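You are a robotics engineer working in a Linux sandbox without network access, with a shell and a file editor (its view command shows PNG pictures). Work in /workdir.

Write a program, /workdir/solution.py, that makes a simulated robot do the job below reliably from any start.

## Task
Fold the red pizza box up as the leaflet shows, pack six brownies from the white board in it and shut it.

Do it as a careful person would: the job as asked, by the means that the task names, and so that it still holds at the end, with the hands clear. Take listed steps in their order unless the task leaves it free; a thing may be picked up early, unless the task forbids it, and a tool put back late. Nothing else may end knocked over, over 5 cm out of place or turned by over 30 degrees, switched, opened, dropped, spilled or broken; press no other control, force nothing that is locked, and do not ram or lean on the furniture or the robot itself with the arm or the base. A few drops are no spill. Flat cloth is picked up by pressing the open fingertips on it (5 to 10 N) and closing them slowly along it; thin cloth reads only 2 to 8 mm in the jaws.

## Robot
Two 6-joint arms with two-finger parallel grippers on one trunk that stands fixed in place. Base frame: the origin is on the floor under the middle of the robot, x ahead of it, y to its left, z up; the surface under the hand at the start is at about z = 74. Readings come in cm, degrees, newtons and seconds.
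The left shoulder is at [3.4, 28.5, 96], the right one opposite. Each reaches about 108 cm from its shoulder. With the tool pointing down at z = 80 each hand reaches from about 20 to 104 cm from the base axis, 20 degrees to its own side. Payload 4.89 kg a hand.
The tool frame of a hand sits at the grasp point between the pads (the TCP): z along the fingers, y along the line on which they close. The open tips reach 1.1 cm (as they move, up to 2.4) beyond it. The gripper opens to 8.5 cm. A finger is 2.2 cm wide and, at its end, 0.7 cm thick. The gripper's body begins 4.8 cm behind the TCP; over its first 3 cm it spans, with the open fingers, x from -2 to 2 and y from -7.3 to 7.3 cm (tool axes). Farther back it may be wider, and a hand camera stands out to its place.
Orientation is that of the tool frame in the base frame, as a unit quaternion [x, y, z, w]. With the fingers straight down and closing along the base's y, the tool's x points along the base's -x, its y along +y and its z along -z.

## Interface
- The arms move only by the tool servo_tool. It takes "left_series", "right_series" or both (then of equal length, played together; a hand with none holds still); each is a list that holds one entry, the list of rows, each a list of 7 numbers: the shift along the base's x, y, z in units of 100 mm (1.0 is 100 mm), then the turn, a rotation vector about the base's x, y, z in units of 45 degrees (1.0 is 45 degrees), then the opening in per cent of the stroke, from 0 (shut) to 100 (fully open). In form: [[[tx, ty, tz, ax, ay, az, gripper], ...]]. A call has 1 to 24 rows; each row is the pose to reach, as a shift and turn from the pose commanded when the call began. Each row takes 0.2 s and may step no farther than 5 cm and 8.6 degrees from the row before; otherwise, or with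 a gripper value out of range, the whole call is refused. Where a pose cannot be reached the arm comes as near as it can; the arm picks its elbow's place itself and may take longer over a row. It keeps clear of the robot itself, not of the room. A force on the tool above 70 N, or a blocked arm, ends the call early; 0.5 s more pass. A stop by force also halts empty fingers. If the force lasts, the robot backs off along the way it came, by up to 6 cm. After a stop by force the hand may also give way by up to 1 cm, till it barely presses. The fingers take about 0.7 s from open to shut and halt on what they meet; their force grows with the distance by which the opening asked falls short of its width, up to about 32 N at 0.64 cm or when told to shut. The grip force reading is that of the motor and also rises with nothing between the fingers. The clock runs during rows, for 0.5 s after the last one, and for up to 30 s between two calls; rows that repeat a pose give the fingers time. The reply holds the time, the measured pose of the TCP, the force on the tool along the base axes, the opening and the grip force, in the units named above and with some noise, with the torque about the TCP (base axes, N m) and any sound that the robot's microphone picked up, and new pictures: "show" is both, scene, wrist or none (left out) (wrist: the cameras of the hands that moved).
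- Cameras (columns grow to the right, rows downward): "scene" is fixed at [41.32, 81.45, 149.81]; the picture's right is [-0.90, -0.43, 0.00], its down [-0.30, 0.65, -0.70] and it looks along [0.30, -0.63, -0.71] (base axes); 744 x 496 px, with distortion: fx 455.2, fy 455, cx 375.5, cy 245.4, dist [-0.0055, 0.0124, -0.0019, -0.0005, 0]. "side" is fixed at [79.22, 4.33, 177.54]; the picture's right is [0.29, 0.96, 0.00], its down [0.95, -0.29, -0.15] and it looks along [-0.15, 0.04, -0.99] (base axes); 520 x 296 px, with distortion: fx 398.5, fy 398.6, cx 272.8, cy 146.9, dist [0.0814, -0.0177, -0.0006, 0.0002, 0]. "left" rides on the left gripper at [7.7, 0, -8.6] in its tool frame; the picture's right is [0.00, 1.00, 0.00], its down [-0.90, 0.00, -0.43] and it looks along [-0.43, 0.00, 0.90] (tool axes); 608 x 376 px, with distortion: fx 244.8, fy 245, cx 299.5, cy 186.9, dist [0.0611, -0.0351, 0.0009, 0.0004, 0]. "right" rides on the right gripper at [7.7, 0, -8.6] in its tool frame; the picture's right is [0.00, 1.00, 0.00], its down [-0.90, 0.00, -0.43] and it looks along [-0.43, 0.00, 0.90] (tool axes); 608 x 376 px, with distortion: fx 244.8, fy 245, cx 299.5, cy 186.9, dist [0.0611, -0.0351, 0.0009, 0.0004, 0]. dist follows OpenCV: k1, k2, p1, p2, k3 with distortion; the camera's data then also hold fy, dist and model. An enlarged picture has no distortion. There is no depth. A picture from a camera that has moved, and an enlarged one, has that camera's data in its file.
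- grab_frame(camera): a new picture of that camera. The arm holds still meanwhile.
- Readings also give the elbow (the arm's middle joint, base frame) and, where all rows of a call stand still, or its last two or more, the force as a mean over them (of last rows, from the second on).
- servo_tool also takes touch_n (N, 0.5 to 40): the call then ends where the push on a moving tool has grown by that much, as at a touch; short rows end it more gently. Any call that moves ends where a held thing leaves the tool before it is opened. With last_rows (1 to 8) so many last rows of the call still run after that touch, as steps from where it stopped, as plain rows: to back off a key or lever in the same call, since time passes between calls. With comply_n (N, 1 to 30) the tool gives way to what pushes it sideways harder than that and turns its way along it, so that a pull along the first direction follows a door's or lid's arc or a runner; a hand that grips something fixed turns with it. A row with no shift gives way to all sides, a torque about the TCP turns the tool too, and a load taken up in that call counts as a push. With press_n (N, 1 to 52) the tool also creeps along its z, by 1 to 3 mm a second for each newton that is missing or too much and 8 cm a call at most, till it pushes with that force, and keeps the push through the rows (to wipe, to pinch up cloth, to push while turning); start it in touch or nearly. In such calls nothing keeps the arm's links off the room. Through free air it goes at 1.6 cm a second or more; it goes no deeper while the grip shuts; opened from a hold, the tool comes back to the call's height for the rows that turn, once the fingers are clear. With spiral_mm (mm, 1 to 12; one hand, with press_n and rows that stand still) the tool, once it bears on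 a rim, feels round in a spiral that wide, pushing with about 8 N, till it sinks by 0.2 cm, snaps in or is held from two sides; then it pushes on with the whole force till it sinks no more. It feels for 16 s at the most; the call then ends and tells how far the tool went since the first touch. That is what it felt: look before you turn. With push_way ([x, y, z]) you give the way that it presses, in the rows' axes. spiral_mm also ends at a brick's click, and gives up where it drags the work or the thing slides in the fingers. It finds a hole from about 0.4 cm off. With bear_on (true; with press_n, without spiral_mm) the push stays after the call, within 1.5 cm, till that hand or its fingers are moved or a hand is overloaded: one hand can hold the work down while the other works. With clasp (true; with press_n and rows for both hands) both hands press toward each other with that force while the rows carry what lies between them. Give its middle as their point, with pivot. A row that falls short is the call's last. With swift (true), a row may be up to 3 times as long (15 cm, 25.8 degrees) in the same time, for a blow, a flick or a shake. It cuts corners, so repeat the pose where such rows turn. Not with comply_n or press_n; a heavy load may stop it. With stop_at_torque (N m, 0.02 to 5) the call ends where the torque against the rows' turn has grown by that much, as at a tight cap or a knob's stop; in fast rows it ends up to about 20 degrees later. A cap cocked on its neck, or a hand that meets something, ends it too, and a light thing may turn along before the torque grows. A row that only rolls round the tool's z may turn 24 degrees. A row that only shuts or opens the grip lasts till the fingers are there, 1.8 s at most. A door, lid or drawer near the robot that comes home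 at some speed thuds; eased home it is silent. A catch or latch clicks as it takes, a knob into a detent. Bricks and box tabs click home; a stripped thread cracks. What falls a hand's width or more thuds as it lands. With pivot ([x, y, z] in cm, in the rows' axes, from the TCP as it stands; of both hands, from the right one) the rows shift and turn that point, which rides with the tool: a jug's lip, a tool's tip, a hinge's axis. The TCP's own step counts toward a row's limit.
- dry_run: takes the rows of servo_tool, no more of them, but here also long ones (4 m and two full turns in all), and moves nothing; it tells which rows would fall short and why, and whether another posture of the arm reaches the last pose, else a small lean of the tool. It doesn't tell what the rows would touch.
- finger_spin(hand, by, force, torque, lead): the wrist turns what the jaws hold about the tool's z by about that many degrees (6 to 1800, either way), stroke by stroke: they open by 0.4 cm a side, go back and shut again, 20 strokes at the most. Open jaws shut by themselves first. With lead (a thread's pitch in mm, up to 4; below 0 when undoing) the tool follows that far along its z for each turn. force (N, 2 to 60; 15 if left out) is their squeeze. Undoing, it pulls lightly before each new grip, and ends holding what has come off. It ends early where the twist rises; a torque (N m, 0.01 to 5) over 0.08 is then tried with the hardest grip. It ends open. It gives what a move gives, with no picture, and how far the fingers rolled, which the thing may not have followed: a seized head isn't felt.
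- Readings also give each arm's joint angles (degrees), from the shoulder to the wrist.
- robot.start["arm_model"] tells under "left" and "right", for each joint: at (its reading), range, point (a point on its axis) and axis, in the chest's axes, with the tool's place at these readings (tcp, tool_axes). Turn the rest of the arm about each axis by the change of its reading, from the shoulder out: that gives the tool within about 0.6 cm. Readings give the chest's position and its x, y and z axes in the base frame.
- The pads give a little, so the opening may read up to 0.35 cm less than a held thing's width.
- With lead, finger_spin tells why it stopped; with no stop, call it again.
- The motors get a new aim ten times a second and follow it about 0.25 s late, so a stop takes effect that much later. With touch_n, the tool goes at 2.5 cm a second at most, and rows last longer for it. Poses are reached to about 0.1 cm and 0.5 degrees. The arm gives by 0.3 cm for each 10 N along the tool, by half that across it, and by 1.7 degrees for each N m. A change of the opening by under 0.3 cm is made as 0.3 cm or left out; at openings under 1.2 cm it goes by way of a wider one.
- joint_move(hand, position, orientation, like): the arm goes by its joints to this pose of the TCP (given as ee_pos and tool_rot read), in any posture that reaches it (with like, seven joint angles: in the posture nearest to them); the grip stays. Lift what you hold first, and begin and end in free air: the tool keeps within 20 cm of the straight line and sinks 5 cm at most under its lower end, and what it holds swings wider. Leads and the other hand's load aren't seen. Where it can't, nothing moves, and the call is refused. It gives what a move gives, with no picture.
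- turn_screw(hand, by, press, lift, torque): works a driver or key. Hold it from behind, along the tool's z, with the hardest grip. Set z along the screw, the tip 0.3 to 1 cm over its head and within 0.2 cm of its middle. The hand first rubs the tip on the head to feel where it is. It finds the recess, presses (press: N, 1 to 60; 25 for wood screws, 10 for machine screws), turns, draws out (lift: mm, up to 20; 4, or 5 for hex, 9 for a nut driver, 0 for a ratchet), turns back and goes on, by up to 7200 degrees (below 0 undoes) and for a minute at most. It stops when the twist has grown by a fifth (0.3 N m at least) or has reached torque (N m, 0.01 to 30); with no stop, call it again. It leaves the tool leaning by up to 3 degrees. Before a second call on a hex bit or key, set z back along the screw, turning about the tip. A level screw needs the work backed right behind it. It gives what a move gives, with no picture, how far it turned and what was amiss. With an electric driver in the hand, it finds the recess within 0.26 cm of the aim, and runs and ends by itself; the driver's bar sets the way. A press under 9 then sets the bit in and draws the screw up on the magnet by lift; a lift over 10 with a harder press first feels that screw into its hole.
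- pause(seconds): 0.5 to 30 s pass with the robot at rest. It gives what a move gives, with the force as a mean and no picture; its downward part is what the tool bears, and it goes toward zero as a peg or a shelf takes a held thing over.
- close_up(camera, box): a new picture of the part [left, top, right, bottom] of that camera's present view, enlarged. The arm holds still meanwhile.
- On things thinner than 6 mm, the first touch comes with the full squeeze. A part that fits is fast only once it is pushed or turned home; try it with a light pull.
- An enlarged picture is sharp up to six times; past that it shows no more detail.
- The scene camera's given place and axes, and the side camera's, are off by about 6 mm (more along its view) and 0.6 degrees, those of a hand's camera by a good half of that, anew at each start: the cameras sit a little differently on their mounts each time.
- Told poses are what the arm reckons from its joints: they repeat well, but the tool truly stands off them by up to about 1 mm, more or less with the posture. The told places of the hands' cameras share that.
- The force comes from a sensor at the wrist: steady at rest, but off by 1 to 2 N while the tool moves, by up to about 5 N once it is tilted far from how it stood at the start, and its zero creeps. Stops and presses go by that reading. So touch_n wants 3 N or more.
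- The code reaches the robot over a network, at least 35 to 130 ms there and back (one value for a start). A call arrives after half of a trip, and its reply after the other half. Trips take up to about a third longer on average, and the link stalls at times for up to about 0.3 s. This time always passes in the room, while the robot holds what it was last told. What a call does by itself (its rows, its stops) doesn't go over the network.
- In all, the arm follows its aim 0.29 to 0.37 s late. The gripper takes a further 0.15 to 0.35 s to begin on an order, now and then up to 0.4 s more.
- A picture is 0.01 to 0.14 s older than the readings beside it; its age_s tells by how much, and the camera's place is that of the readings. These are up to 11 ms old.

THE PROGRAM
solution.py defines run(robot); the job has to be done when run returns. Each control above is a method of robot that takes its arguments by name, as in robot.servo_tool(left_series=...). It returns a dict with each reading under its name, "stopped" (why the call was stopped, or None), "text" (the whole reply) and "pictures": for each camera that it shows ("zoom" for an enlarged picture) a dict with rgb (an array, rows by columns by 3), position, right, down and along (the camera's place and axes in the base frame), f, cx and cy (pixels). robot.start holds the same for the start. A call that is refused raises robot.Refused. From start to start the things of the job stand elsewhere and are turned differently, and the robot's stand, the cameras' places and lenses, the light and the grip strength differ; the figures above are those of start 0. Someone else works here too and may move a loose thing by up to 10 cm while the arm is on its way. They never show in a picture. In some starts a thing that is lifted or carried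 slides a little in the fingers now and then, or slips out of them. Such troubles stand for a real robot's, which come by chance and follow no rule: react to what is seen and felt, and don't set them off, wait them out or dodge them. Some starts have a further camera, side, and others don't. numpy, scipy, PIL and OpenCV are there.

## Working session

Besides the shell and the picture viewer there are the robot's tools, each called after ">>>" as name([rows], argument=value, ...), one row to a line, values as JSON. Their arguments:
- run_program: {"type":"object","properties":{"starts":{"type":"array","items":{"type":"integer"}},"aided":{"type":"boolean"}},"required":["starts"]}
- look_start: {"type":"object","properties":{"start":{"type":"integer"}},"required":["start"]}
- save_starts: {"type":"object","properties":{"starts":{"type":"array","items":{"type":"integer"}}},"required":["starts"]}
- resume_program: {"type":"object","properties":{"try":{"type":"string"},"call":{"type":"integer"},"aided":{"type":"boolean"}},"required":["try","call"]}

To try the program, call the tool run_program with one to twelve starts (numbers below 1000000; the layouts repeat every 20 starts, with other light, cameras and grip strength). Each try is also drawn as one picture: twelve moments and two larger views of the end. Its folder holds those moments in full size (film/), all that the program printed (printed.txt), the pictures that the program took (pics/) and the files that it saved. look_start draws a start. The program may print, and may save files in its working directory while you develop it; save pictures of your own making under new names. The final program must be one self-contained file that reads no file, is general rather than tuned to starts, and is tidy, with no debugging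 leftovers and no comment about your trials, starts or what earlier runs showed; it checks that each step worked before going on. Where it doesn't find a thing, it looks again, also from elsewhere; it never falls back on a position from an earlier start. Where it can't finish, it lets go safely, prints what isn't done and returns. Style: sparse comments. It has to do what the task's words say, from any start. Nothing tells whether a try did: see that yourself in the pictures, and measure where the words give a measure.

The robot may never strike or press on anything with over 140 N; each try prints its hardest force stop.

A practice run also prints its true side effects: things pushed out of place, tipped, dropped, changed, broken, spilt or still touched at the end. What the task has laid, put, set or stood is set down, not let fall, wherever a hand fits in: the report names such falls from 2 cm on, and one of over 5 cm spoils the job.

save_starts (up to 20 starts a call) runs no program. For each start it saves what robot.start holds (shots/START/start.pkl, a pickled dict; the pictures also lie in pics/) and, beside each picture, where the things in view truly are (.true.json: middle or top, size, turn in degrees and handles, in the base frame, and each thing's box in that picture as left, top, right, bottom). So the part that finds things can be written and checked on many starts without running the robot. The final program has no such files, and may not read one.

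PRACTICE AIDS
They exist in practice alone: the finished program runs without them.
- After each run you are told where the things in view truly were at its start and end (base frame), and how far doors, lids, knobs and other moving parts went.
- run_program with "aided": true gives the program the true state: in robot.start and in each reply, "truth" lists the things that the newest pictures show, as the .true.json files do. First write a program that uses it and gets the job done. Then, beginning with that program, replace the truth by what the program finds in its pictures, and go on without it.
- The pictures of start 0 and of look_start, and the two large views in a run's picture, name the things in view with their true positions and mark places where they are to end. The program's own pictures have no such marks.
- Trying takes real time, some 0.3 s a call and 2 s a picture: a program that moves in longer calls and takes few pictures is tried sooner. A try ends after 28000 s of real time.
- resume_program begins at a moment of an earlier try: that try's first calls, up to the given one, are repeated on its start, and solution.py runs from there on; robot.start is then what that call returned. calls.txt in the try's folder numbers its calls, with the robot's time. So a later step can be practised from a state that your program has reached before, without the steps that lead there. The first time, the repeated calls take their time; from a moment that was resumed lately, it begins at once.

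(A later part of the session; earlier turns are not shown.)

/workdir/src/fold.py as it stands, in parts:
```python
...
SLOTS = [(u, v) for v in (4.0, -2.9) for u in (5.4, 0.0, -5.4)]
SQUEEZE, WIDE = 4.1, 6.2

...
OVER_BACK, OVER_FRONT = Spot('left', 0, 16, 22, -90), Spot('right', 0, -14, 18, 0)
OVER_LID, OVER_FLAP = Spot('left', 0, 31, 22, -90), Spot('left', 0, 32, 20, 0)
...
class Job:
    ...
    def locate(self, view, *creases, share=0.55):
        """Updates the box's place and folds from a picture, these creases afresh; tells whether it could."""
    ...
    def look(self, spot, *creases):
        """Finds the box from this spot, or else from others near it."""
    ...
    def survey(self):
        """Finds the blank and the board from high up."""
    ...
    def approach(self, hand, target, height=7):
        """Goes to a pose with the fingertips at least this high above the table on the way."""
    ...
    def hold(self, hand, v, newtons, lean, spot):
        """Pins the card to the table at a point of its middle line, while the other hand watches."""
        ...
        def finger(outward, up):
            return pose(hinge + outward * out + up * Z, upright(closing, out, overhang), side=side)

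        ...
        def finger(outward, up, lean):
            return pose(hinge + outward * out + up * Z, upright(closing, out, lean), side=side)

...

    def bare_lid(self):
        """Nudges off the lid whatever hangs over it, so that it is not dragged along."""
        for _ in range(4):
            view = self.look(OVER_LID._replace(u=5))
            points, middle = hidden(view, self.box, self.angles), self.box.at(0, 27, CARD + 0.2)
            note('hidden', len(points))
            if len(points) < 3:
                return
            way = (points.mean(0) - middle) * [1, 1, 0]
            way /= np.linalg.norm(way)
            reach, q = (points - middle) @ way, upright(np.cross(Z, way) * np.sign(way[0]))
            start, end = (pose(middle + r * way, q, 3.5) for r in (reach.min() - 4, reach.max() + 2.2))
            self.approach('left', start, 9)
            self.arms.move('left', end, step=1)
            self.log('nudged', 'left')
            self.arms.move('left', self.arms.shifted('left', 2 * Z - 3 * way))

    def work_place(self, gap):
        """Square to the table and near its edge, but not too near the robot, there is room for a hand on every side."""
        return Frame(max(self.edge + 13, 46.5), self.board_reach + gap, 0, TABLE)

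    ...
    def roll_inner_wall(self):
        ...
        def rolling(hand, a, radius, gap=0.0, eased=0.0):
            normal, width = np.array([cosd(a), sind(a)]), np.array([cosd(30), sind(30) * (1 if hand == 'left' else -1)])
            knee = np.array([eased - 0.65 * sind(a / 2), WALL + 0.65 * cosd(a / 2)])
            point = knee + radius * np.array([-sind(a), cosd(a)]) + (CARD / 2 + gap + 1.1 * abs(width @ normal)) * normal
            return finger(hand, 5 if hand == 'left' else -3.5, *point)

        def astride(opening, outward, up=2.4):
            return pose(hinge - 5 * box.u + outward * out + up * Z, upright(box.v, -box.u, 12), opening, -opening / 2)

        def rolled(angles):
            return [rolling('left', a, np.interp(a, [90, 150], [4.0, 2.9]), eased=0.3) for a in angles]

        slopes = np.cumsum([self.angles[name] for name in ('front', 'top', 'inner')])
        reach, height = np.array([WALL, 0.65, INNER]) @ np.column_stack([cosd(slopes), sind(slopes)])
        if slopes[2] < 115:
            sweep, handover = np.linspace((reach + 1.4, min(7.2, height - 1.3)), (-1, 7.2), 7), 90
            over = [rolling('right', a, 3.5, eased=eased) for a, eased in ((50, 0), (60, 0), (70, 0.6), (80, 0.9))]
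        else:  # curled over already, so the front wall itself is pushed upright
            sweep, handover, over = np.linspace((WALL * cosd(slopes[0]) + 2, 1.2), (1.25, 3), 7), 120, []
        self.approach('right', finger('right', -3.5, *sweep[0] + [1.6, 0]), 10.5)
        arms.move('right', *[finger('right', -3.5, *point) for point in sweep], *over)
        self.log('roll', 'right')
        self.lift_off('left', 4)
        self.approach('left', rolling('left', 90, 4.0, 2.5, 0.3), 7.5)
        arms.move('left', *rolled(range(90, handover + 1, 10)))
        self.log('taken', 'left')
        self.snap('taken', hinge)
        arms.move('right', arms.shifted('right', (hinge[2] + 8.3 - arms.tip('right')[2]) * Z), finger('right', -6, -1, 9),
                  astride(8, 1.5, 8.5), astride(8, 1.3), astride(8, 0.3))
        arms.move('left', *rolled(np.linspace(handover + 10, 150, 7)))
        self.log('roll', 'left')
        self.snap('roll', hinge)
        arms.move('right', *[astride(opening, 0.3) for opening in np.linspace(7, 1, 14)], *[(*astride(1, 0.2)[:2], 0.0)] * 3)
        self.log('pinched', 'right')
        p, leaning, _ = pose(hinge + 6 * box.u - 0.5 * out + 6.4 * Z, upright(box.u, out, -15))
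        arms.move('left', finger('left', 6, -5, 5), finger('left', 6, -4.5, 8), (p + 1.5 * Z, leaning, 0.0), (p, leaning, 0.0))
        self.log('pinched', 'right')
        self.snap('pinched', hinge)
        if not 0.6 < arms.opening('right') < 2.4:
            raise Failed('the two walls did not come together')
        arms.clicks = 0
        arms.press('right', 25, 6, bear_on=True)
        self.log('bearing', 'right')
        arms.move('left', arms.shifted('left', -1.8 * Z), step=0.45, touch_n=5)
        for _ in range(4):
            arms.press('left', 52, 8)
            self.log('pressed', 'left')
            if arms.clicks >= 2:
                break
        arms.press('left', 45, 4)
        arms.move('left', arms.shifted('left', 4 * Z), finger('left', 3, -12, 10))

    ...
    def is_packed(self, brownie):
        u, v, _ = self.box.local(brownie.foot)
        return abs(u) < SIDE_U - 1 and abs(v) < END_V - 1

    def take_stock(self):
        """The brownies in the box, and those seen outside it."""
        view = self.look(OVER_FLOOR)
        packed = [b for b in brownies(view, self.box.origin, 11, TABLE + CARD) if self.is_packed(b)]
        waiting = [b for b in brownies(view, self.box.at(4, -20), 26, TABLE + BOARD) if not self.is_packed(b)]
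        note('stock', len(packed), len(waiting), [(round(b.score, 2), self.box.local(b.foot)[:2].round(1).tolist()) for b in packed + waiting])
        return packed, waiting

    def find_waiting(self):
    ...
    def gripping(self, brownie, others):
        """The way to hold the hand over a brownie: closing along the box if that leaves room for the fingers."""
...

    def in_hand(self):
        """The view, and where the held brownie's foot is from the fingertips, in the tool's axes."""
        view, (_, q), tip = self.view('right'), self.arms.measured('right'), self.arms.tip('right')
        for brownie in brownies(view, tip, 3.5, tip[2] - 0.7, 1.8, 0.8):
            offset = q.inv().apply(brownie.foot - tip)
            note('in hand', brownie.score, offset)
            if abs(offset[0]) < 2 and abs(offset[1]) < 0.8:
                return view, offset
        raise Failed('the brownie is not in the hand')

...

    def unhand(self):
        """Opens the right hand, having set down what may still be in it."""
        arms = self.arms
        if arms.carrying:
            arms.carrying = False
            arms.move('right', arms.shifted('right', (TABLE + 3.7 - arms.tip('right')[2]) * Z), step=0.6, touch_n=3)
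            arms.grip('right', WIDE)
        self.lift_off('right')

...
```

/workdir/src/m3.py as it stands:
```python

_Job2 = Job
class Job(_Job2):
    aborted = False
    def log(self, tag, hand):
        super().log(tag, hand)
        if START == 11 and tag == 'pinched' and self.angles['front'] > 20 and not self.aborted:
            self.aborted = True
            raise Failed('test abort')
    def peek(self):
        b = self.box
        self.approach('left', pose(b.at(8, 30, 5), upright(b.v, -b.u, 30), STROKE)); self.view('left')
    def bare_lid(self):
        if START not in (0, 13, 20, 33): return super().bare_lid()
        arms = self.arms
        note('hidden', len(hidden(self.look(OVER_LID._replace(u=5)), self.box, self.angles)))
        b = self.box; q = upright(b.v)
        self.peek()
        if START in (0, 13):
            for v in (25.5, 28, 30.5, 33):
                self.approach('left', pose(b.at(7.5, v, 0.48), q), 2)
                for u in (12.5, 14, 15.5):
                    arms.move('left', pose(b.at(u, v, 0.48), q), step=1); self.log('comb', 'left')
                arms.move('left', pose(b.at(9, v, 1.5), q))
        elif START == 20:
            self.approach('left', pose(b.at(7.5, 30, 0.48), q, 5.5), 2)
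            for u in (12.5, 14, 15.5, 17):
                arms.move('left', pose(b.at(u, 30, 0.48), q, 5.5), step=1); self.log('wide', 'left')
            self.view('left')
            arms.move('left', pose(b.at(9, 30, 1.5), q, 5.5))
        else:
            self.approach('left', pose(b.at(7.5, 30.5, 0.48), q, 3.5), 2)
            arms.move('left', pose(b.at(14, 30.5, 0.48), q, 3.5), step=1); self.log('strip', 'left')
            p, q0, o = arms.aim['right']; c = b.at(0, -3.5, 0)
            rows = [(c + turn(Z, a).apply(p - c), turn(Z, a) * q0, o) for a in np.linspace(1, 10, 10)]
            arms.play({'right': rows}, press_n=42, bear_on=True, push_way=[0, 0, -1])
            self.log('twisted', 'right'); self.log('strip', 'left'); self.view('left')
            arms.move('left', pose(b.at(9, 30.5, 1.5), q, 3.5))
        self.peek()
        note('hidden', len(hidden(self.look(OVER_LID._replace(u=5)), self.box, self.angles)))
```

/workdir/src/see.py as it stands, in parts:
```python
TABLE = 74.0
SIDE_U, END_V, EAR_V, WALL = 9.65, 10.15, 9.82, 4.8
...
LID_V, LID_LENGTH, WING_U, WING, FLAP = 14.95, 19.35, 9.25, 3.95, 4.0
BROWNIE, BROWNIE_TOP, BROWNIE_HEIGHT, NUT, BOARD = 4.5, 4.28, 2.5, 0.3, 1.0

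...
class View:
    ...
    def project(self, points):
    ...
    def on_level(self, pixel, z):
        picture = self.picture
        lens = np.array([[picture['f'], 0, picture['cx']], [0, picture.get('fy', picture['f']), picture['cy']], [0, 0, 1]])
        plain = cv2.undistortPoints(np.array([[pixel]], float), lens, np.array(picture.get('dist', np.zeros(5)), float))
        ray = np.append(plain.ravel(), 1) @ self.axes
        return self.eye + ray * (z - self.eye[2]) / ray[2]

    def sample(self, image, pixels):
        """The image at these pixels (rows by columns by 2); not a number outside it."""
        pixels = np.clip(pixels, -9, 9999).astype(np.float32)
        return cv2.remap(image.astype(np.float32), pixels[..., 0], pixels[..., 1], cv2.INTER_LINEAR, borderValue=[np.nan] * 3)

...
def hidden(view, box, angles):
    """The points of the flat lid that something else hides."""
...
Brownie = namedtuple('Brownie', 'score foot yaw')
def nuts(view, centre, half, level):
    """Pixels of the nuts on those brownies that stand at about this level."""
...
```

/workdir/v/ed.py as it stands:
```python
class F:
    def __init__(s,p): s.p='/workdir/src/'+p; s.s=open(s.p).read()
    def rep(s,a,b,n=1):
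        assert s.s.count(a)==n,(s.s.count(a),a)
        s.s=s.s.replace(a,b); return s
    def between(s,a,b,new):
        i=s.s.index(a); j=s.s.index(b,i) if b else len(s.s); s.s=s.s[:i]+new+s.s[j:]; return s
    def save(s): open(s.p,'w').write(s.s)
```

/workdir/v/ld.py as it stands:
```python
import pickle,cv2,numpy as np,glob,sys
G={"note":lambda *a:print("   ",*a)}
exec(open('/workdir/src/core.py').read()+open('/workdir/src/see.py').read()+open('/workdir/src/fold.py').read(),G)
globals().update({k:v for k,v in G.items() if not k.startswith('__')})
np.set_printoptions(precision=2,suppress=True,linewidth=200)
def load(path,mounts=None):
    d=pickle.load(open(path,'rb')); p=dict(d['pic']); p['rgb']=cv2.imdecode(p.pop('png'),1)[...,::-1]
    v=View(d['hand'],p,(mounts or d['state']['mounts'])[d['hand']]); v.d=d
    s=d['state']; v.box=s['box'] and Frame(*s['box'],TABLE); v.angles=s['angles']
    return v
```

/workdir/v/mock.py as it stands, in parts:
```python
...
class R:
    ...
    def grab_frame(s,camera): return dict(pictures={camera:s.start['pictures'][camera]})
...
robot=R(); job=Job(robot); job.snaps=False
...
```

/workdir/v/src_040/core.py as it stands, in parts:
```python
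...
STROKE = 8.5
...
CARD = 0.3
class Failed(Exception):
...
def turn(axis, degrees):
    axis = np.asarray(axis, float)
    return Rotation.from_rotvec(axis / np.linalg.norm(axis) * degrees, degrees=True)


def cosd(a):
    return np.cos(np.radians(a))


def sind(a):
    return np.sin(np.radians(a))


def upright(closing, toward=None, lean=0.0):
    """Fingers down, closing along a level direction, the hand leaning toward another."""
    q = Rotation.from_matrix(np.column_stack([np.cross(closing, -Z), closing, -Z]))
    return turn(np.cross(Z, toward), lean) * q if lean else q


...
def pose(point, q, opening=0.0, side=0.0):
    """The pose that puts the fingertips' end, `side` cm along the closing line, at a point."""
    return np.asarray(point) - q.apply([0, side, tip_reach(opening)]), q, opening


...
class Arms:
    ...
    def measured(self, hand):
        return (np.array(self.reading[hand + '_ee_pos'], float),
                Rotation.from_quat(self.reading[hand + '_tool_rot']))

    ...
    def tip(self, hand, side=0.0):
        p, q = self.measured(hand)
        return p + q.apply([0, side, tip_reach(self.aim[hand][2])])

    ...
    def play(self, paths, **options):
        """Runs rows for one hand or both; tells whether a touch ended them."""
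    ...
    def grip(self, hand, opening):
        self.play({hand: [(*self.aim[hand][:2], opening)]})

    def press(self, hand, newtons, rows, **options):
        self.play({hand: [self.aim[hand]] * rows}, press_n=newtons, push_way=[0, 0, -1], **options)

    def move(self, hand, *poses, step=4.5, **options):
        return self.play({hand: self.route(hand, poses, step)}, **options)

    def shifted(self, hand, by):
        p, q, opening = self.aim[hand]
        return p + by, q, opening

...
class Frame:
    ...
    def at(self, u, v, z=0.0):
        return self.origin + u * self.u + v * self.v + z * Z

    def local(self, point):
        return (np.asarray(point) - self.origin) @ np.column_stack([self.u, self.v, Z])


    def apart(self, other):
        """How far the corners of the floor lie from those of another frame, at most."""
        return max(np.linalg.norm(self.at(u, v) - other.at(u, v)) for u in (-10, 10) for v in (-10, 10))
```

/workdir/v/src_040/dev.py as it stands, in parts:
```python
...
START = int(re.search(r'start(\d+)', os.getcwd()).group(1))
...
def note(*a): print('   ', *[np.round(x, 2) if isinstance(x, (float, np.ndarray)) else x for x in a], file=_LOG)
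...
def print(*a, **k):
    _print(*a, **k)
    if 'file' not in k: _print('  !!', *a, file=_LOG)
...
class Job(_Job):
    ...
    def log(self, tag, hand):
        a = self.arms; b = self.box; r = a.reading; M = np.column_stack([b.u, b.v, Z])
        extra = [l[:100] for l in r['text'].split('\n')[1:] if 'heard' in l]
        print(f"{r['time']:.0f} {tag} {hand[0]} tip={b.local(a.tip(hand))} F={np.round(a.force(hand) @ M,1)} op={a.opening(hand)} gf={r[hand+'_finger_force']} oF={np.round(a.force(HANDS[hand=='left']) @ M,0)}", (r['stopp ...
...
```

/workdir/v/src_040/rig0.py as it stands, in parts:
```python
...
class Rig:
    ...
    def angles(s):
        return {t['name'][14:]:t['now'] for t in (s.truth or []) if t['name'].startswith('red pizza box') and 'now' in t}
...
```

View /workdir/v/ih.png

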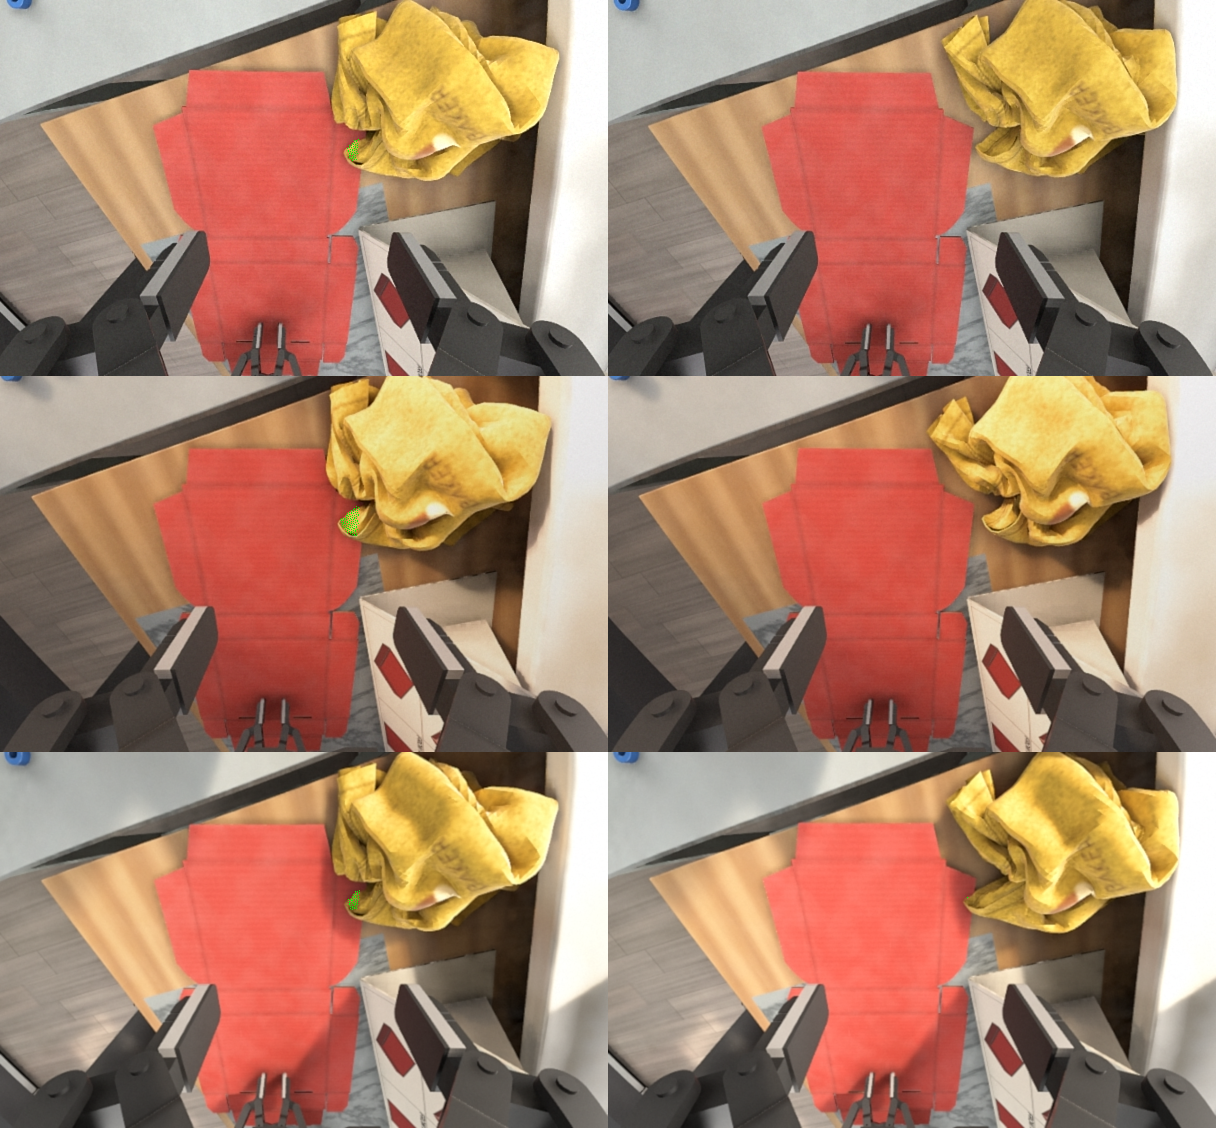

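```bash
cd /workdir && rm -rf v/src_041 && cp -r src v/src_041 && python3 - <<'E'
import sys; sys.path.insert(0,'v')
from ed import F
f=F('see.py')
f.between("    rgb = np.nan_to_num(view.sample(view.rgb, pixels), nan=255)\n    middle, patch","def brownie_at",'''    r, g, b = cv2.GaussianBlur(np.nan_to_num(view.sample(view.rgb, pixels), nan=255), (0, 0), 0.22 / pitch).transpose(2, 0, 1)
    shifts = np.rint(1.3 / pitch * np.array([(cosd(a), sind(a)) for a in range(0, 360, 30)])).astype(int)
    ring = np.array([np.roll([r, g, b], shift, (1, 2)) for shift in shifts])
    yellow, crust = (g - b - (ring[:, 1] - ring[:, 2]).max(0)) / (g + 10), np.median(ring, 0)
    found = (yellow > 0.06) & (r > g) & (g > 0.6 * r) & (crust[0] > crust[1]) & (crust[1] > 0.5 * crust[0])
    count, labels = cv2.connectedComponents(found.astype(np.uint8))
    return [np.average(pixels[labels == k], 0, yellow[labels == k]) for k in range(1, count)]


''')
f.between("def brownie_at",None,'''def brownie_at(view, nut, level):
    """Fits the square top of a brownie round a nut."""
    pitch, top = 0.05, view.on_level(nut, level + BROWNIE_HEIGHT)
    yaws, ways = np.arange(-45, 45, 1.5), BROWNIE_TOP / 2 + pitch * np.arange(-22, 23)
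    outs = np.array([turn(Z, yaw).apply([X, Y, -X, -Y]) for yaw in yaws])[:, :, None, None]
    points = top + outs * ways[:, None, None] + np.cross(Z, outs) * np.linspace(-1.5, 1.5, 11)[:, None]
    shade = view.sample(np.log(view.rgb + 25), view.project(points).reshape(len(yaws) * 4, -1, 2)).reshape(points.shape)
    gap = max(2, round(1.2 * (view.eye[2] - top[2]) / view.picture['f'] / pitch))
    unlike = np.linalg.norm(shade - np.nanmedian(shade[:, :, :10], (0, 1, 2, 3)), axis=-1)
    unlike = unlike ** 2 / (unlike ** 2 + 0.4 ** 2)
    step = np.nan_to_num(unlike[:, :, 2 * gap:] - unlike[:, :, :-2 * gap]).mean(-1)
    pairs = step[:, :2] + step[:, 2:, ::-1]
    k = pairs.max(-1).sum(-1).argmax()
    middle = top + (ways[gap + pairs[k].argmax(-1)] - BROWNIE_TOP / 2) @ outs[k, :2, 0, 0]
    return Brownie(pairs[k].max(-1).sum() / 4, middle - BROWNIE_HEIGHT * Z, yaws[k])


def brownies(view, centre, half, level):
    """The brownies seen within `half` of a point, the clearest first."""
    found = []
    for brownie in sorted((brownie_at(view, nut, level) for nut in nuts(view, centre, half, level)), key=lambda b: -b.score):
        if brownie.score > 0.3 and all(np.linalg.norm(brownie.foot - other.foot) > 3 for other in found):
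            found.append(brownie)
    return found
''')
f.save()
E
cd v && cat > nut_v.py <<'E'
from ld import *
import pickle,collections
O={"note":lambda *a:None}
exec(open('src_041/core.py').read()+open('src_041/see.py').read(),O)
O['nuts']=nuts
E_=collections.defaultdict(list)
for st in (0,13,20,18,1,8,12,7,2,11,14,33):
  for p in sorted(glob.glob(f'../runs/041_start{st}/view*.pkl')):
    d=pickle.load(open(p,'rb'))
    if d['hand']!='right' or d['aim']['right'][2]<5: continue
    k=int(p[-7:-4])
    if not (k==2 or (k>33 and k%2==0)): continue
    v=load(p)
    T=[t for t in d['truth'] if t['name']=='brownie']
    kind='survey' if k==2 else 'over' if d['aim']['right'][2]<7 else 'stock'
    for level in (75.0,74.3):
        tt=[t for t in T if abs(t['foot_top_z'][0]-level)<0.3]
        vis=[t for t in tt if (lambda x:10<x[0]<598 and 10<x[1]<(230 if kind!='over' else 260))(v.project(np.append(t['centre'][:2],level+2.8)))]
        if kind=='over': vis=[t for t in vis if np.linalg.norm(t['centre'][:2]-d['aim']['right'][0][:2])<3]
        if not vis: continue
        c=np.append(np.mean([t['centre'][:2] for t in vis],0),0)
        for name,f in (('old',O['brownies']),('new',brownies)):
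            B=f(v,c,22 if kind!='over' else 6,level)
            for t in vis:
                b=min(B,key=lambda b:np.linalg.norm(b.foot[:2]-t['centre'][:2]),default=None)
                e=b.foot[:2]-t['centre'][:2] if b else [9,9]
                E_[kind,level,name].append((*e,(b.yaw-t['yaw']+45)%90-45 if b else 0,b.score if b else 0))
for k,e in sorted(E_.items()):
    e=np.array(e); ok=np.hypot(e[:,0],e[:,1])<2.2
    print(k,len(e),'miss',(~ok).sum(),'mean',e[ok].mean(0),'std',e[ok].std(0),'max',abs(e[ok]).max(0),'minscore',e[ok,3].min())
E
time python3 nut_v.py
```

```text
('over', 74.3, 'new') 20 miss 0 mean [ 0.   -0.19 -0.07  0.53] std [0.07 0.14 0.48 0.04] max [0.2  0.3  1.5  0.61] minscore 0.4837988018989563
('over', 74.3, 'old') 20 miss 0 mean [ 0.06 -0.17 -0.07  0.55] std [0.07 0.14 0.48 0.04] max [0.15 0.28 1.5  0.64] minscore 0.5106017589569092
('over', 75.0, 'new') 40 miss 0 mean [-0.17  0.07 -0.16  0.47] std [0.11 0.08 1.16 0.07] max [0.34 0.25 3.   0.65] minscore 0.35468629002571106
('over', 75.0, 'old') 40 miss 0 mean [-0.15  0.06 -0.16  0.49] std [0.12 0.08 1.08 0.07] max [0.35 0.19 3.5  0.67] minscore 0.37336593866348267
('stock', 74.3, 'new') 56 miss 1 mean [-0.18 -0.22 -0.53  0.55] std [0.12 0.07 1.05 0.09] max [0.37 0.39 4.   0.69] minscore 0.36448460817337036
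('stock', 74.3, 'old') 56 miss 1 mean [-0.12 -0.17 -0.61  0.57] std [0.09 0.08 0.9  0.09] max [0.29 0.34 2.5  0.72] minscore 0.3894050419330597
('stock', 75.0, 'new') 150 miss 6 mean [-0.27  0.36  0.04  0.58] std [0.13 0.12 0.64 0.07] max [0.53 0.61 2.   0.71] minscore 0.440969854593277
('stock', 75.0, 'old') 150 miss 6 mean [-0.25  0.32  0.05  0.59] std [0.12 0.16 0.61 0.06] max [0.49 0.71 1.5  0.7 ] minscore 0.4495552182197571
('survey', 75.0, 'new') 53 miss 2 mean [-0.41 -0.18  0.27  0.59] std [0.27 0.34 0.99 0.07] max [0.88 0.82 3.5  0.75] minscore 0.4328070878982544
('survey', 75.0, 'old') 53 miss 2 mean [-0.34 -0.18  0.19  0.59] std [0.29 0.31 1.18 0.07] max [0.8  0.78 3.5  0.75] minscore 0.4352274537086487
real	0m27.741s
user	0m26.266s
sys	0m1.858s
```

```bash
cd /workdir && sed -i 's/4.5, 4.28, 2.5, 0.3, 1.0/4.5, 4.36, 2.5, 0.3, 1.0/' src/see.py && cd v && python3 nut_v.py | grep new; cat > nut_w.py <<'E'
from ld import *
import pickle
S=[]
for st in (0,13,20,18,1,8,12,7,2,11,14,33):
  for p in sorted(glob.glob(f'../runs/041_start{st}/view*.pkl')):
    d=pickle.load(open(p,'rb'))
    if d['hand']!='right' or d['aim']['right'][2]<5: continue
    k=int(p[-7:-4])
    if not (k==2 or (k>33 and k%2==0)): continue
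    v=load(p)
    T=np.array([t['centre'][:2] for t in d['truth'] if t['name']=='brownie'])
    if len(T)<6: continue
    c=np.append(T.mean(0),0)
    for level in (75.,74.3):
        for n in nuts(v,c,30,level):
            b=brownie_at(v,n,level)
            dist=np.linalg.norm(T-b.foot[:2],axis=1).min()
            if dist>3: S.append((round(b.score,2),st,k,b.foot[:2].round(0).tolist(),np.round(n).tolist()))
print(len(S)); print(*sorted(S)[::-1][:20],sep='\n')
E
python3 nut_w.py
```

```text
('over', 74.3, 'new') 20 miss 0 mean [-0.02 -0.21  0.    0.46] std [0.07 0.15 0.59 0.03] max [0.2  0.35 1.5  0.52] minscore 0.4299110472202301
('over', 75.0, 'new') 40 miss 3 mean [-0.15  0.07  0.03  0.43] std [0.09 0.1  1.05 0.06] max [0.33 0.32 2.   0.6 ] minscore 0.33445078134536743
('stock', 74.3, 'new') 56 miss 1 mean [-0.18 -0.21 -0.2   0.5 ] std [0.12 0.11 0.94 0.08] max [0.42 0.44 2.5  0.67] minscore 0.33026307821273804
('stock', 75.0, 'new') 150 miss 6 mean [-0.26  0.36 -0.16  0.54] std [0.13 0.12 0.67 0.06] max [0.51 0.6  2.   0.65] minscore 0.38931241631507874
('survey', 75.0, 'new') 53 miss 2 mean [-0.39 -0.16  0.25  0.57] std [0.28 0.33 0.89 0.07] max [0.88 0.81 3.5  0.74] minscore 0.42379677295684814
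143
(np.float32(0.27), 7, 54, [70.0, -10.0], [481.0, 338.0])
(np.float32(0.26), 7, 54, [72.0, -9.0], [481.0, 337.0])
(np.float32(0.25), 12, 74, [50.0, -8.0], [12.0, 109.0])
(np.float32(0.21), 7, 64, [63.0, -28.0], [213.0, 212.0])
(np.float32(0.21), 1, 64, [66.0, -25.0], [145.0, 370.0])
(np.float32(0.21), 1, 46, [71.0, -21.0], [144.0, 369.0])
(np.float32(0.2), 1, 40, [71.0, -21.0], [144.0, 369.0])
(np.float32(0.19), 7, 70, [63.0, -29.0], [211.0, 213.0])
(np.float32(0.19), 7, 70, [62.0, -29.0], [210.0, 214.0])
(np.float32(0.19), 7, 64, [62.0, -29.0], [214.0, 211.0])
(np.float32(0.19), 1, 58, [69.0, -23.0], [144.0, 370.0])
(np.float32(0.19), 1, 52, [70.0, -21.0], [144.0, 370.0])
(np.float32(0.19), 1, 2, [92.0, -16.0], [311.0, 326.0])
(np.float32(0.18), 12, 74, [50.0, -9.0], [12.0, 109.0])
(np.float32(0.18), 1, 64, [65.0, -23.0], [145.0, 370.0])
(np.float32(0.18), 1, 52, [69.0, -20.0], [144.0, 370.0])
(np.float32(0.18), 0, 44, [75.0, -27.0], [110.0, 347.0])
(np.float32(0.17), 20, 44, [73.0, -13.0], [272.0, 359.0])
(np.float32(0.17), 13, 78, [70.0, -32.0], [165.0, 346.0])
(np.float32(0.17), 1, 58, [68.0, -22.0], [144.0, 370.0])
```

```bash
cd /workdir && sed -i 's/4.5, 4.36, 2.5, 0.3, 1.0/4.5, 4.2, 2.5, 0.3, 1.0/' src/see.py && cd v && python3 nut_v.py | grep new
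```

```text
('over', 74.3, 'new') 20 miss 0 mean [ 0.01 -0.15 -0.07  0.56] std [0.06 0.12 0.48 0.03] max [0.15 0.25 1.5  0.63] minscore 0.509829580783844
('over', 75.0, 'new') 40 miss 0 mean [-0.2   0.08 -0.24  0.5 ] std [0.12 0.09 1.01 0.07] max [0.39 0.25 3.5  0.68] minscore 0.34713131189346313
('stock', 74.3, 'new') 56 miss 1 mean [-0.19 -0.23 -0.69  0.58] std [0.13 0.06 0.82 0.1 ] max [0.41 0.34 2.5  0.74] minscore 0.3692387342453003
('stock', 75.0, 'new') 150 miss 6 mean [-0.29  0.35  0.12  0.57] std [0.13 0.13 0.64 0.06] max [0.56 0.61 1.5  0.67] minscore 0.4207218885421753
('survey', 75.0, 'new') 53 miss 2 mean [-0.4  -0.18  0.07  0.59] std [0.29 0.33 1.11 0.07] max [0.93 0.82 3.5  0.73] minscore 0.4082028865814209
```

```bash
cd /workdir && sed -i 's/4.5, 4.2, 2.5, 0.3, 1.0/4.5, 4.22, 2.5, 0.3, 1.0/' src/see.py && python3 - <<'E'
import sys; sys.path.insert(0,'v')
from ed import F
f=F('fold.py')
f.rep("SQUEEZE, WIDE = 4.1, 6.2","SQUEEZES, WIDE, GRIP_HEIGHT = (4.2, 4.1, 4.0), 6.2, 0.5")
f.between("    def bare_lid(self):","    def work_place",'''    def bare_lid(self):
        """Combs off the lid whatever hangs over it, so that it is not dragged along."""
        for _ in range(3):
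            view = self.look(OVER_LID._replace(u=5))
            box, points = self.box, hidden(view, self.box, self.angles)
            note('hidden', len(points))
            if len(points) < 8:
                return
            middle = points.mean(0)
            way, across = max((box.u, box.v), (-box.u, box.v), (box.v, box.u), key=lambda ways: (middle - box.at(0, 26)) @ ways[0])
            reach = (points - middle) @ way
            for offset in (-3.75, -1.25, 1.25, 3.75):
                start, *stroke = [pose(middle + offset * across + along * way + up * Z, upright(across))
                                  for along, up in ((reach.min() - 3.3, 0.18), (reach.max() + 3, 0.18), (reach.min() - 2, 1.2))]
                self.approach('left', start, 2)
                self.arms.move('left', *stroke, step=0.8)
                self.log('combed', 'left')

''')
f.rep("knee = np.array([eased - 0.65 * sind(a / 2), WALL + 0.65 * cosd(a / 2)])","knee = np.array([eased - 0.65 * sind(a / 2), np.sqrt(WALL ** 2 - eased ** 2) + 0.65 * cosd(a / 2)])")
f.between("        if slopes[2] < 115:","        self.log('roll', 'right')",'''        if slopes[2] < 115:
            sweep = np.linspace((reach + 1.4, min(7.2, height - 1.3)), (-1, 7.2), 7)
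            path = [finger('right', -3.5, *point) for point in (sweep[0] + [1.6, 0], *sweep)]
            path += [rolling('right', a, 3.5, eased=eased) for a, eased in ((50, 0), (60, 0), (70, 0.6), (80, 0.9))]
            handover = 90
        else:  # curled over already, so it has to be rolled farther to hold the front wall up
            sweep = np.linspace((slopes[2] - 90, WALL * cosd(slopes[0]) + 0.6), (115, 0.6), 10)
            path = [rolling('right', a, 3.5, gap, eased) for gap, (a, eased) in zip([2] + [0] * 10, (sweep[0], *sweep))]
            handover = 125
        self.approach('right', path[0], 10.5)
        arms.move('right', *path[1:])
''')
f.rep("rolled(range(90, handover + 1, 10))","rolled(range(90, handover + 1, 7))")
f.rep('''        arms.move('right', *[astride(opening, 0.3) for opening in np.linspace(7, 1, 14)], *[(*astride(1, 0.2)[:2], 0.0)] * 3)
''','''        # sinking while it closes, the inner finger rolls the wall on instead of jamming it
        closing = [astride(opening, 0.3, np.interp(opening, [1, 2.5, 3.6, 4.7, 5.2, 8], [2, 2.2, 2.8, 3.5, 3.5, 2.4]))
                   for opening in np.linspace(7, 1, 14)]
        arms.move('right', *closing, *[(*astride(1, 0.2, 2)[:2], 0.0)] * 3)
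''')
f.rep('''        if not 0.6 < arms.opening('right') < 2.4:
            raise Failed('the two walls did not come together')
        arms.clicks = 0
        arms.press('right', 25, 6, bear_on=True)
        self.log('bearing', 'right')
''','''        arms.clicks = 0
        arms.press('right', 25, 6, bear_on=True)
        self.log('bearing', 'right')
        if not 0.6 < arms.opening('right') < 1.8:
            raise Failed('the two walls did not come together')
''')
f.between("    def in_hand(self):","    def unhand(self):",'''    def nut_in_hand(self):
        """The view, and how far toward the camera the held brownie's nut appears."""
        view, (_, q), tip = self.view('right'), self.arms.measured('right'), self.arms.tip('right')
        level = tip[2] - GRIP_HEIGHT
        seen = [q.inv().apply(view.on_level(nut, level + BROWNIE_HEIGHT) - tip) for nut in nuts(view, tip, 4.5, level)]
        seen = [x for x, y, _ in seen if abs(y) < 0.8 and -1.5 < x < 2.5]
        note('nut', seen)
        if not seen:
            raise Failed('the brownie is not in the hand')
        return view, min(seen, key=abs)

    def pick(self, brownie, others, squeeze):
        arms = self.arms
        for _ in range(3):
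            self.approach('right', pose(np.append(brownie.foot[:2], TABLE + 7), self.gripping(brownie, others), WIDE))
            level = TABLE + (CARD if self.is_packed(brownie) else BOARD)
            near = brownies(self.view('right'), brownie.foot, 13, level)
            if not near:
                raise Failed('the brownie is gone')
            before, brownie = brownie, min(near, key=lambda b: np.linalg.norm(b.foot - brownie.foot))
            note('over', brownie.score, brownie.foot, brownie.foot - before.foot, brownie.yaw)
            if np.linalg.norm((brownie.foot - before.foot)[:2]) < 2:
                break

        def beside(z, opening):
            return pose(np.append(brownie.foot[:2], z), self.gripping(brownie, others), opening)

        # feeling for what it stands on
        arms.move('right', beside(level + 3.7, WIDE), step=3)
        arms.move('right', beside(TABLE - 0.4, WIDE), step=0.5, touch_n=3)
        self.log('ground', 'right')
        ground = arms.tip('right')[2]
        if ground > level + 0.8:
            raise Failed('no room for the fingers')
        arms.move('right', beside(ground + GRIP_HEIGHT, WIDE), beside(ground + GRIP_HEIGHT, 5.0))
        arms.grip('right', squeeze)
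        self.log('brownie', 'right')

    def carry(self, slot):
        """Takes the gripped brownie just clear of the front wall and sets it down at a place in the box."""
        arms, (p, q, squeeze), (_, seated) = self.arms, self.arms.aim['right'], self.nut_in_hand()

        def sagging():
            view, nut = self.nut_in_hand()
            if nut - seated > 1.15:
                raise Failed('the brownie slipped from the fingers')
            return view, max(0, 1.25 * (nut - seated))

        def over_slot(height):
            return pose(self.box.at(*slot, height + GRIP_HEIGHT + sag), upright(self.box.v), squeeze)

        arms.carrying = True
        arms.move('right', arms.shifted('right', 2.2 * Z), step=1.5)
        _, sag = sagging()
        arms.move('right', (np.append(p[:2], over_slot(5.8)[0][2]), q, squeeze), over_slot(5.8), step=3)
        for _ in range(3):
            before, (view, sag) = self.box, sagging()
            if not self.locate(view, share=0.45) or self.box.apart(before) < 1.2:
                break
            arms.move('right', over_slot(5.8), step=3)
        arms.move('right', *[over_slot(CARD + up) for up in (3.5, 1, 0.4, 0.05)], step=3)
        arms.carrying = False
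        self.log('set', 'right')
        arms.grip('right', 5.6)
        arms.move('right', arms.shifted('right', 6.5 * Z), step=3)

    def pack(self):
        def blocks(brownie, slot):
            half = BROWNIE / 2 * (abs(cosd(brownie.yaw - self.box.yaw)) + abs(sind(brownie.yaw - self.box.yaw)))
            return (np.abs(self.box.local(brownie.foot)[:2] - slot) < half + np.array([2.3, 3.4])).all()

        def free(packed):
            return [slot for slot in SLOTS if not any(blocks(brownie, slot) for brownie in packed)]

        misses = 0
        for _ in range(16):
            packed, waiting = self.take_stock()
            if len(packed) >= 6:
                return
            if free(packed):
                waiting = waiting or self.find_waiting()
                brownie = min(waiting, key=lambda b: np.linalg.norm(b.foot - self.box.origin), default=None)
            else:  # one that fell in askew is in the way
                brownie = max(packed, key=lambda b: sum(blocks(b, slot) for slot in SLOTS))
            slots = free([b for b in packed if b is not brownie])
            if brownie is None or not slots:
                continue
            try:
                self.pick(brownie, packed + waiting, SQUEEZES[min(misses, 2)])
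                self.carry(slots[0])
                misses = 0
            except Failed as trouble:
                print(f'brownie: {trouble}')
                self.unhand()
                misses += 1
        raise Failed(f'only {len(packed)} brownies are in the box')

''')
f.save()
open('src/m3.py','w').write('''
_Job2 = Job
class Job(_Job2):
    aborted = False
    def log(self, tag, hand):
        super().log(tag, hand)
        if START == 11 and tag == 'pinched' and self.angles['front'] > 20 and not self.aborted:
            self.aborted = True
            raise Failed('test abort')

def grip_test(robot):
    job = Job(robot); arms = job.arms
    job.survey()
    arms.move('right', pose(job.board + [-3, 0, 20], upright(Y), STROKE))
    B = [t for t in job.view('right').truth if t['name'] == 'brownie']
    def truth(near):
        T = [t for t in robot.grab_frame(camera='right')['truth'] if t['name'] == 'brownie']
        return min(T, key=lambda t: np.linalg.norm(np.array(t['centre'][:2]) - near[:2]))
    plans = [[('pure', c) for c in (4.45, 4.4, 4.35, 4.3, 4.25, 4.2)] * 2 + [('pure', 4.3)] * 12,
             [('rows', c) for c in (4.4, 4.3, 4.2)] * 2 + [('rows', 4.2)] * 18,
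             [('short', c) for c in (4.4, 4.3, 4.2)] * 2 + [('short', 4.2)] * 18,
             [('pure', 4.2)] * 24, [('rows', 4.1)] * 20, [('pure', 4.1)] * 20]
    for t, plan in zip(B, plans):
        c = np.array(t['centre']); yaw = (t['yaw'] + 45) % 90 - 45
        q = upright(turn(Z, yaw).apply(Y))
        job.approach('right', pose([c[0], c[1], 75.5], q, WIDE))
        for k, (how, cmd) in enumerate(plan):
            if arms.reading['time'] > 520: return
            p = pose([c[0], c[1], 75.5], q, 4.2)[0]
            pre = cmd + 0.36 if how == 'short' else 5.0
            arms.play({'right': [(p, q, 5.0 if how != 'short' else 5.2)] * 2})
            if how == 'short': arms.grip('right', pre)
            t0 = arms.reading['time']
            if how == 'rows': arms.play({'right': [(p + (0.02 if i == 0 else 0) * Z, q, cmd) for i in range(4)]})
            else: arms.grip('right', cmd)
            op, gf, dt = arms.opening('right'), arms.reading['right_finger_force'], arms.reading['time'] - t0
            arms.carrying = True; stop = ''
            try: arms.move('right', (p + 0.9 * Z, q, cmd))
            except Failed as e: stop = 'LEFT'
            arms.carrying = False
            op2, gf2 = arms.opening('right'), arms.reading['right_finger_force']
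            tt = truth(c)
            note('G', how, cmd, op, gf, round(dt, 1), op2, gf2, round(tt['foot_top_z'][0] - 75, 1), tt['size'], stop)
            if k % 3 == 2: c = np.array(tt['centre'])
            arms.play({'right': [(p, q, cmd)]})
        arms.grip('right', WIDE)

def main(robot):
    (grip_test if START in (7, 12, 18) else _run)(robot)
''')
E
./b.sh m3; sed -n 1,60p v/mock.py
```

```text
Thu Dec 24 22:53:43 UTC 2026
import sys,os,pickle
os.makedirs('/tmp/mock_start7',exist_ok=True); os.chdir('/tmp/mock_start7')
exec(open('/workdir/solution.py').read())
class R:
    class Refused(Exception): pass
    def __init__(s):
        s.start=pickle.load(open('/workdir/shots/7/start.pkl','rb')); s.r={k:v for k,v in s.start.items()}; s.r.update(stopped=None,text=''); s.calls=0
    def pause(s,seconds): s.r=dict(s.r,time=s.r['time']+seconds,stopped=None,text=''); return s.r
    def servo_tool(s,**k):
        r=dict(s.r,stopped=None,text=''); s.calls+=1
        for h in HANDS:
            if h+'_series' not in k: continue
            rows=np.array(k[h+'_series'][0]); assert 1<=len(rows)<=24
            a=np.vstack([np.zeros(6),rows[:,:6]])
            assert np.linalg.norm(np.diff(a[:,:3],axis=0),axis=1).max()<=0.5,'step'
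            Q=Rotation.from_rotvec(a[:,3:]*45,degrees=True); assert np.degrees((Q[1:]*Q[:-1].inv()).magnitude()).max()<=8.6,'turn'
            p,q,_=job.arms.aim[h]
            F=-np.array(k['push_way'])*k['press_n'] if 'press_n' in k else np.zeros(3)
            q=Q[-1]*q; al=q.apply(Z)
            r[h+'_ee_pos']=list(p+rows[-1,:3]*10+0.015*(F+(F@al)*al)); r[h+'_tool_rot']=list(q.as_quat()); r[h+'_opening']=max(0.0,rows[-1,6]*.085) or float(h=="right")
            r[h+'_force']=list(F); n=len(rows)
        r['time']+=0.5+0.2*n
        if 'touch_n' in k: r['stopped']='touch'
        if k.get('press_n')==52: r['text']='x\n heard: click, click'
        s.r=r; return r
    def grab_frame(s,camera): return dict(pictures={camera:s.start['pictures'][camera]})
E={'inner':29,'front':45,'flap':100,'back':39,'lid':12}
robot=R(); job=Job(robot); job.snaps=False
def loc(view,*cs,share=0):
    for c in cs: job.angles[c]=E.get(c,90)
    return True
hidden=lambda *a:[]
job.locate=loc; job.view=lambda h:None
job.box=Frame(56,22,30,74); job.edge=40; job.board=np.array([60,-19,75.]); job.board_reach=-9.5
pk=[]; wt=[Brownie(1,np.array([54+8*i,-15-8*j,75.]),-5) for i in range(3) for j in range(2)]
job.take_stock=lambda:(list(pk),list(wt))
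def brownies(view,c,half,level,*a): return [Brownie(1,np.array([*c[:2],level]),3)]
oc=job.carry
def carry(slot): oc(slot); wt.pop(); pk.append(Brownie(1,job.box.at(*slot),0)); _print(slot)
job.carry=carry
ol=job.lift_lid; job.lift_lid=lambda: ol() or True
for f in (job.fold_walls,job.fold_ears,job.raise_front,job.latch_front,job.fold_lid_flaps,job.raise_lid,job.pack,job.shut_lid,job.stand_back):
    f(); _print(f.__name__,round(robot.r['time']),robot.calls)
```

```bash
cd /workdir && grep -n "SQUEEZE\b" src/*.py; python3 - <<'E'
s=open('v/mock.py').read()
s=s.replace("oc=job.carry\n","oc=job.carry; job.nut_in_hand=lambda:(None,0.5)\n").replace("hidden=lambda *a:[]","_h=[1]\nhidden=lambda *a:np.array([job.box.at(u,v,.3) for u in (11,12,12.5) for v in (28,29,30)]) if _h and _h.pop() else []")
s=s.replace("ol=job.lift_lid","""orr=job.roll_inner_wall
def both():
    job.angles.update(front=50,top=12,inner=70); orr(); job.hold('left',6.5,30,20,OVER_FRONT); job.angles.update(front=45,top=6,inner=35); orr()
job.roll_inner_wall=both
ol=job.lift_lid""")
open('v/mock.py','w').write(s)
E
python3 v/mock.py
```

```text
fold_walls 100 44
fold_ears 148 68
raise_front 170 81
latch_front 233 114
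fold_lid_flaps 310 150
raise_lid 350 165
(5.4, 4.0)
(0.0, 4.0)
(-5.4, 4.0)
(5.4, -2.9)
(0.0, -2.9)
(-5.4, -2.9)
pack 430 225
shut_lid 465 240
stand_back 466 241
```

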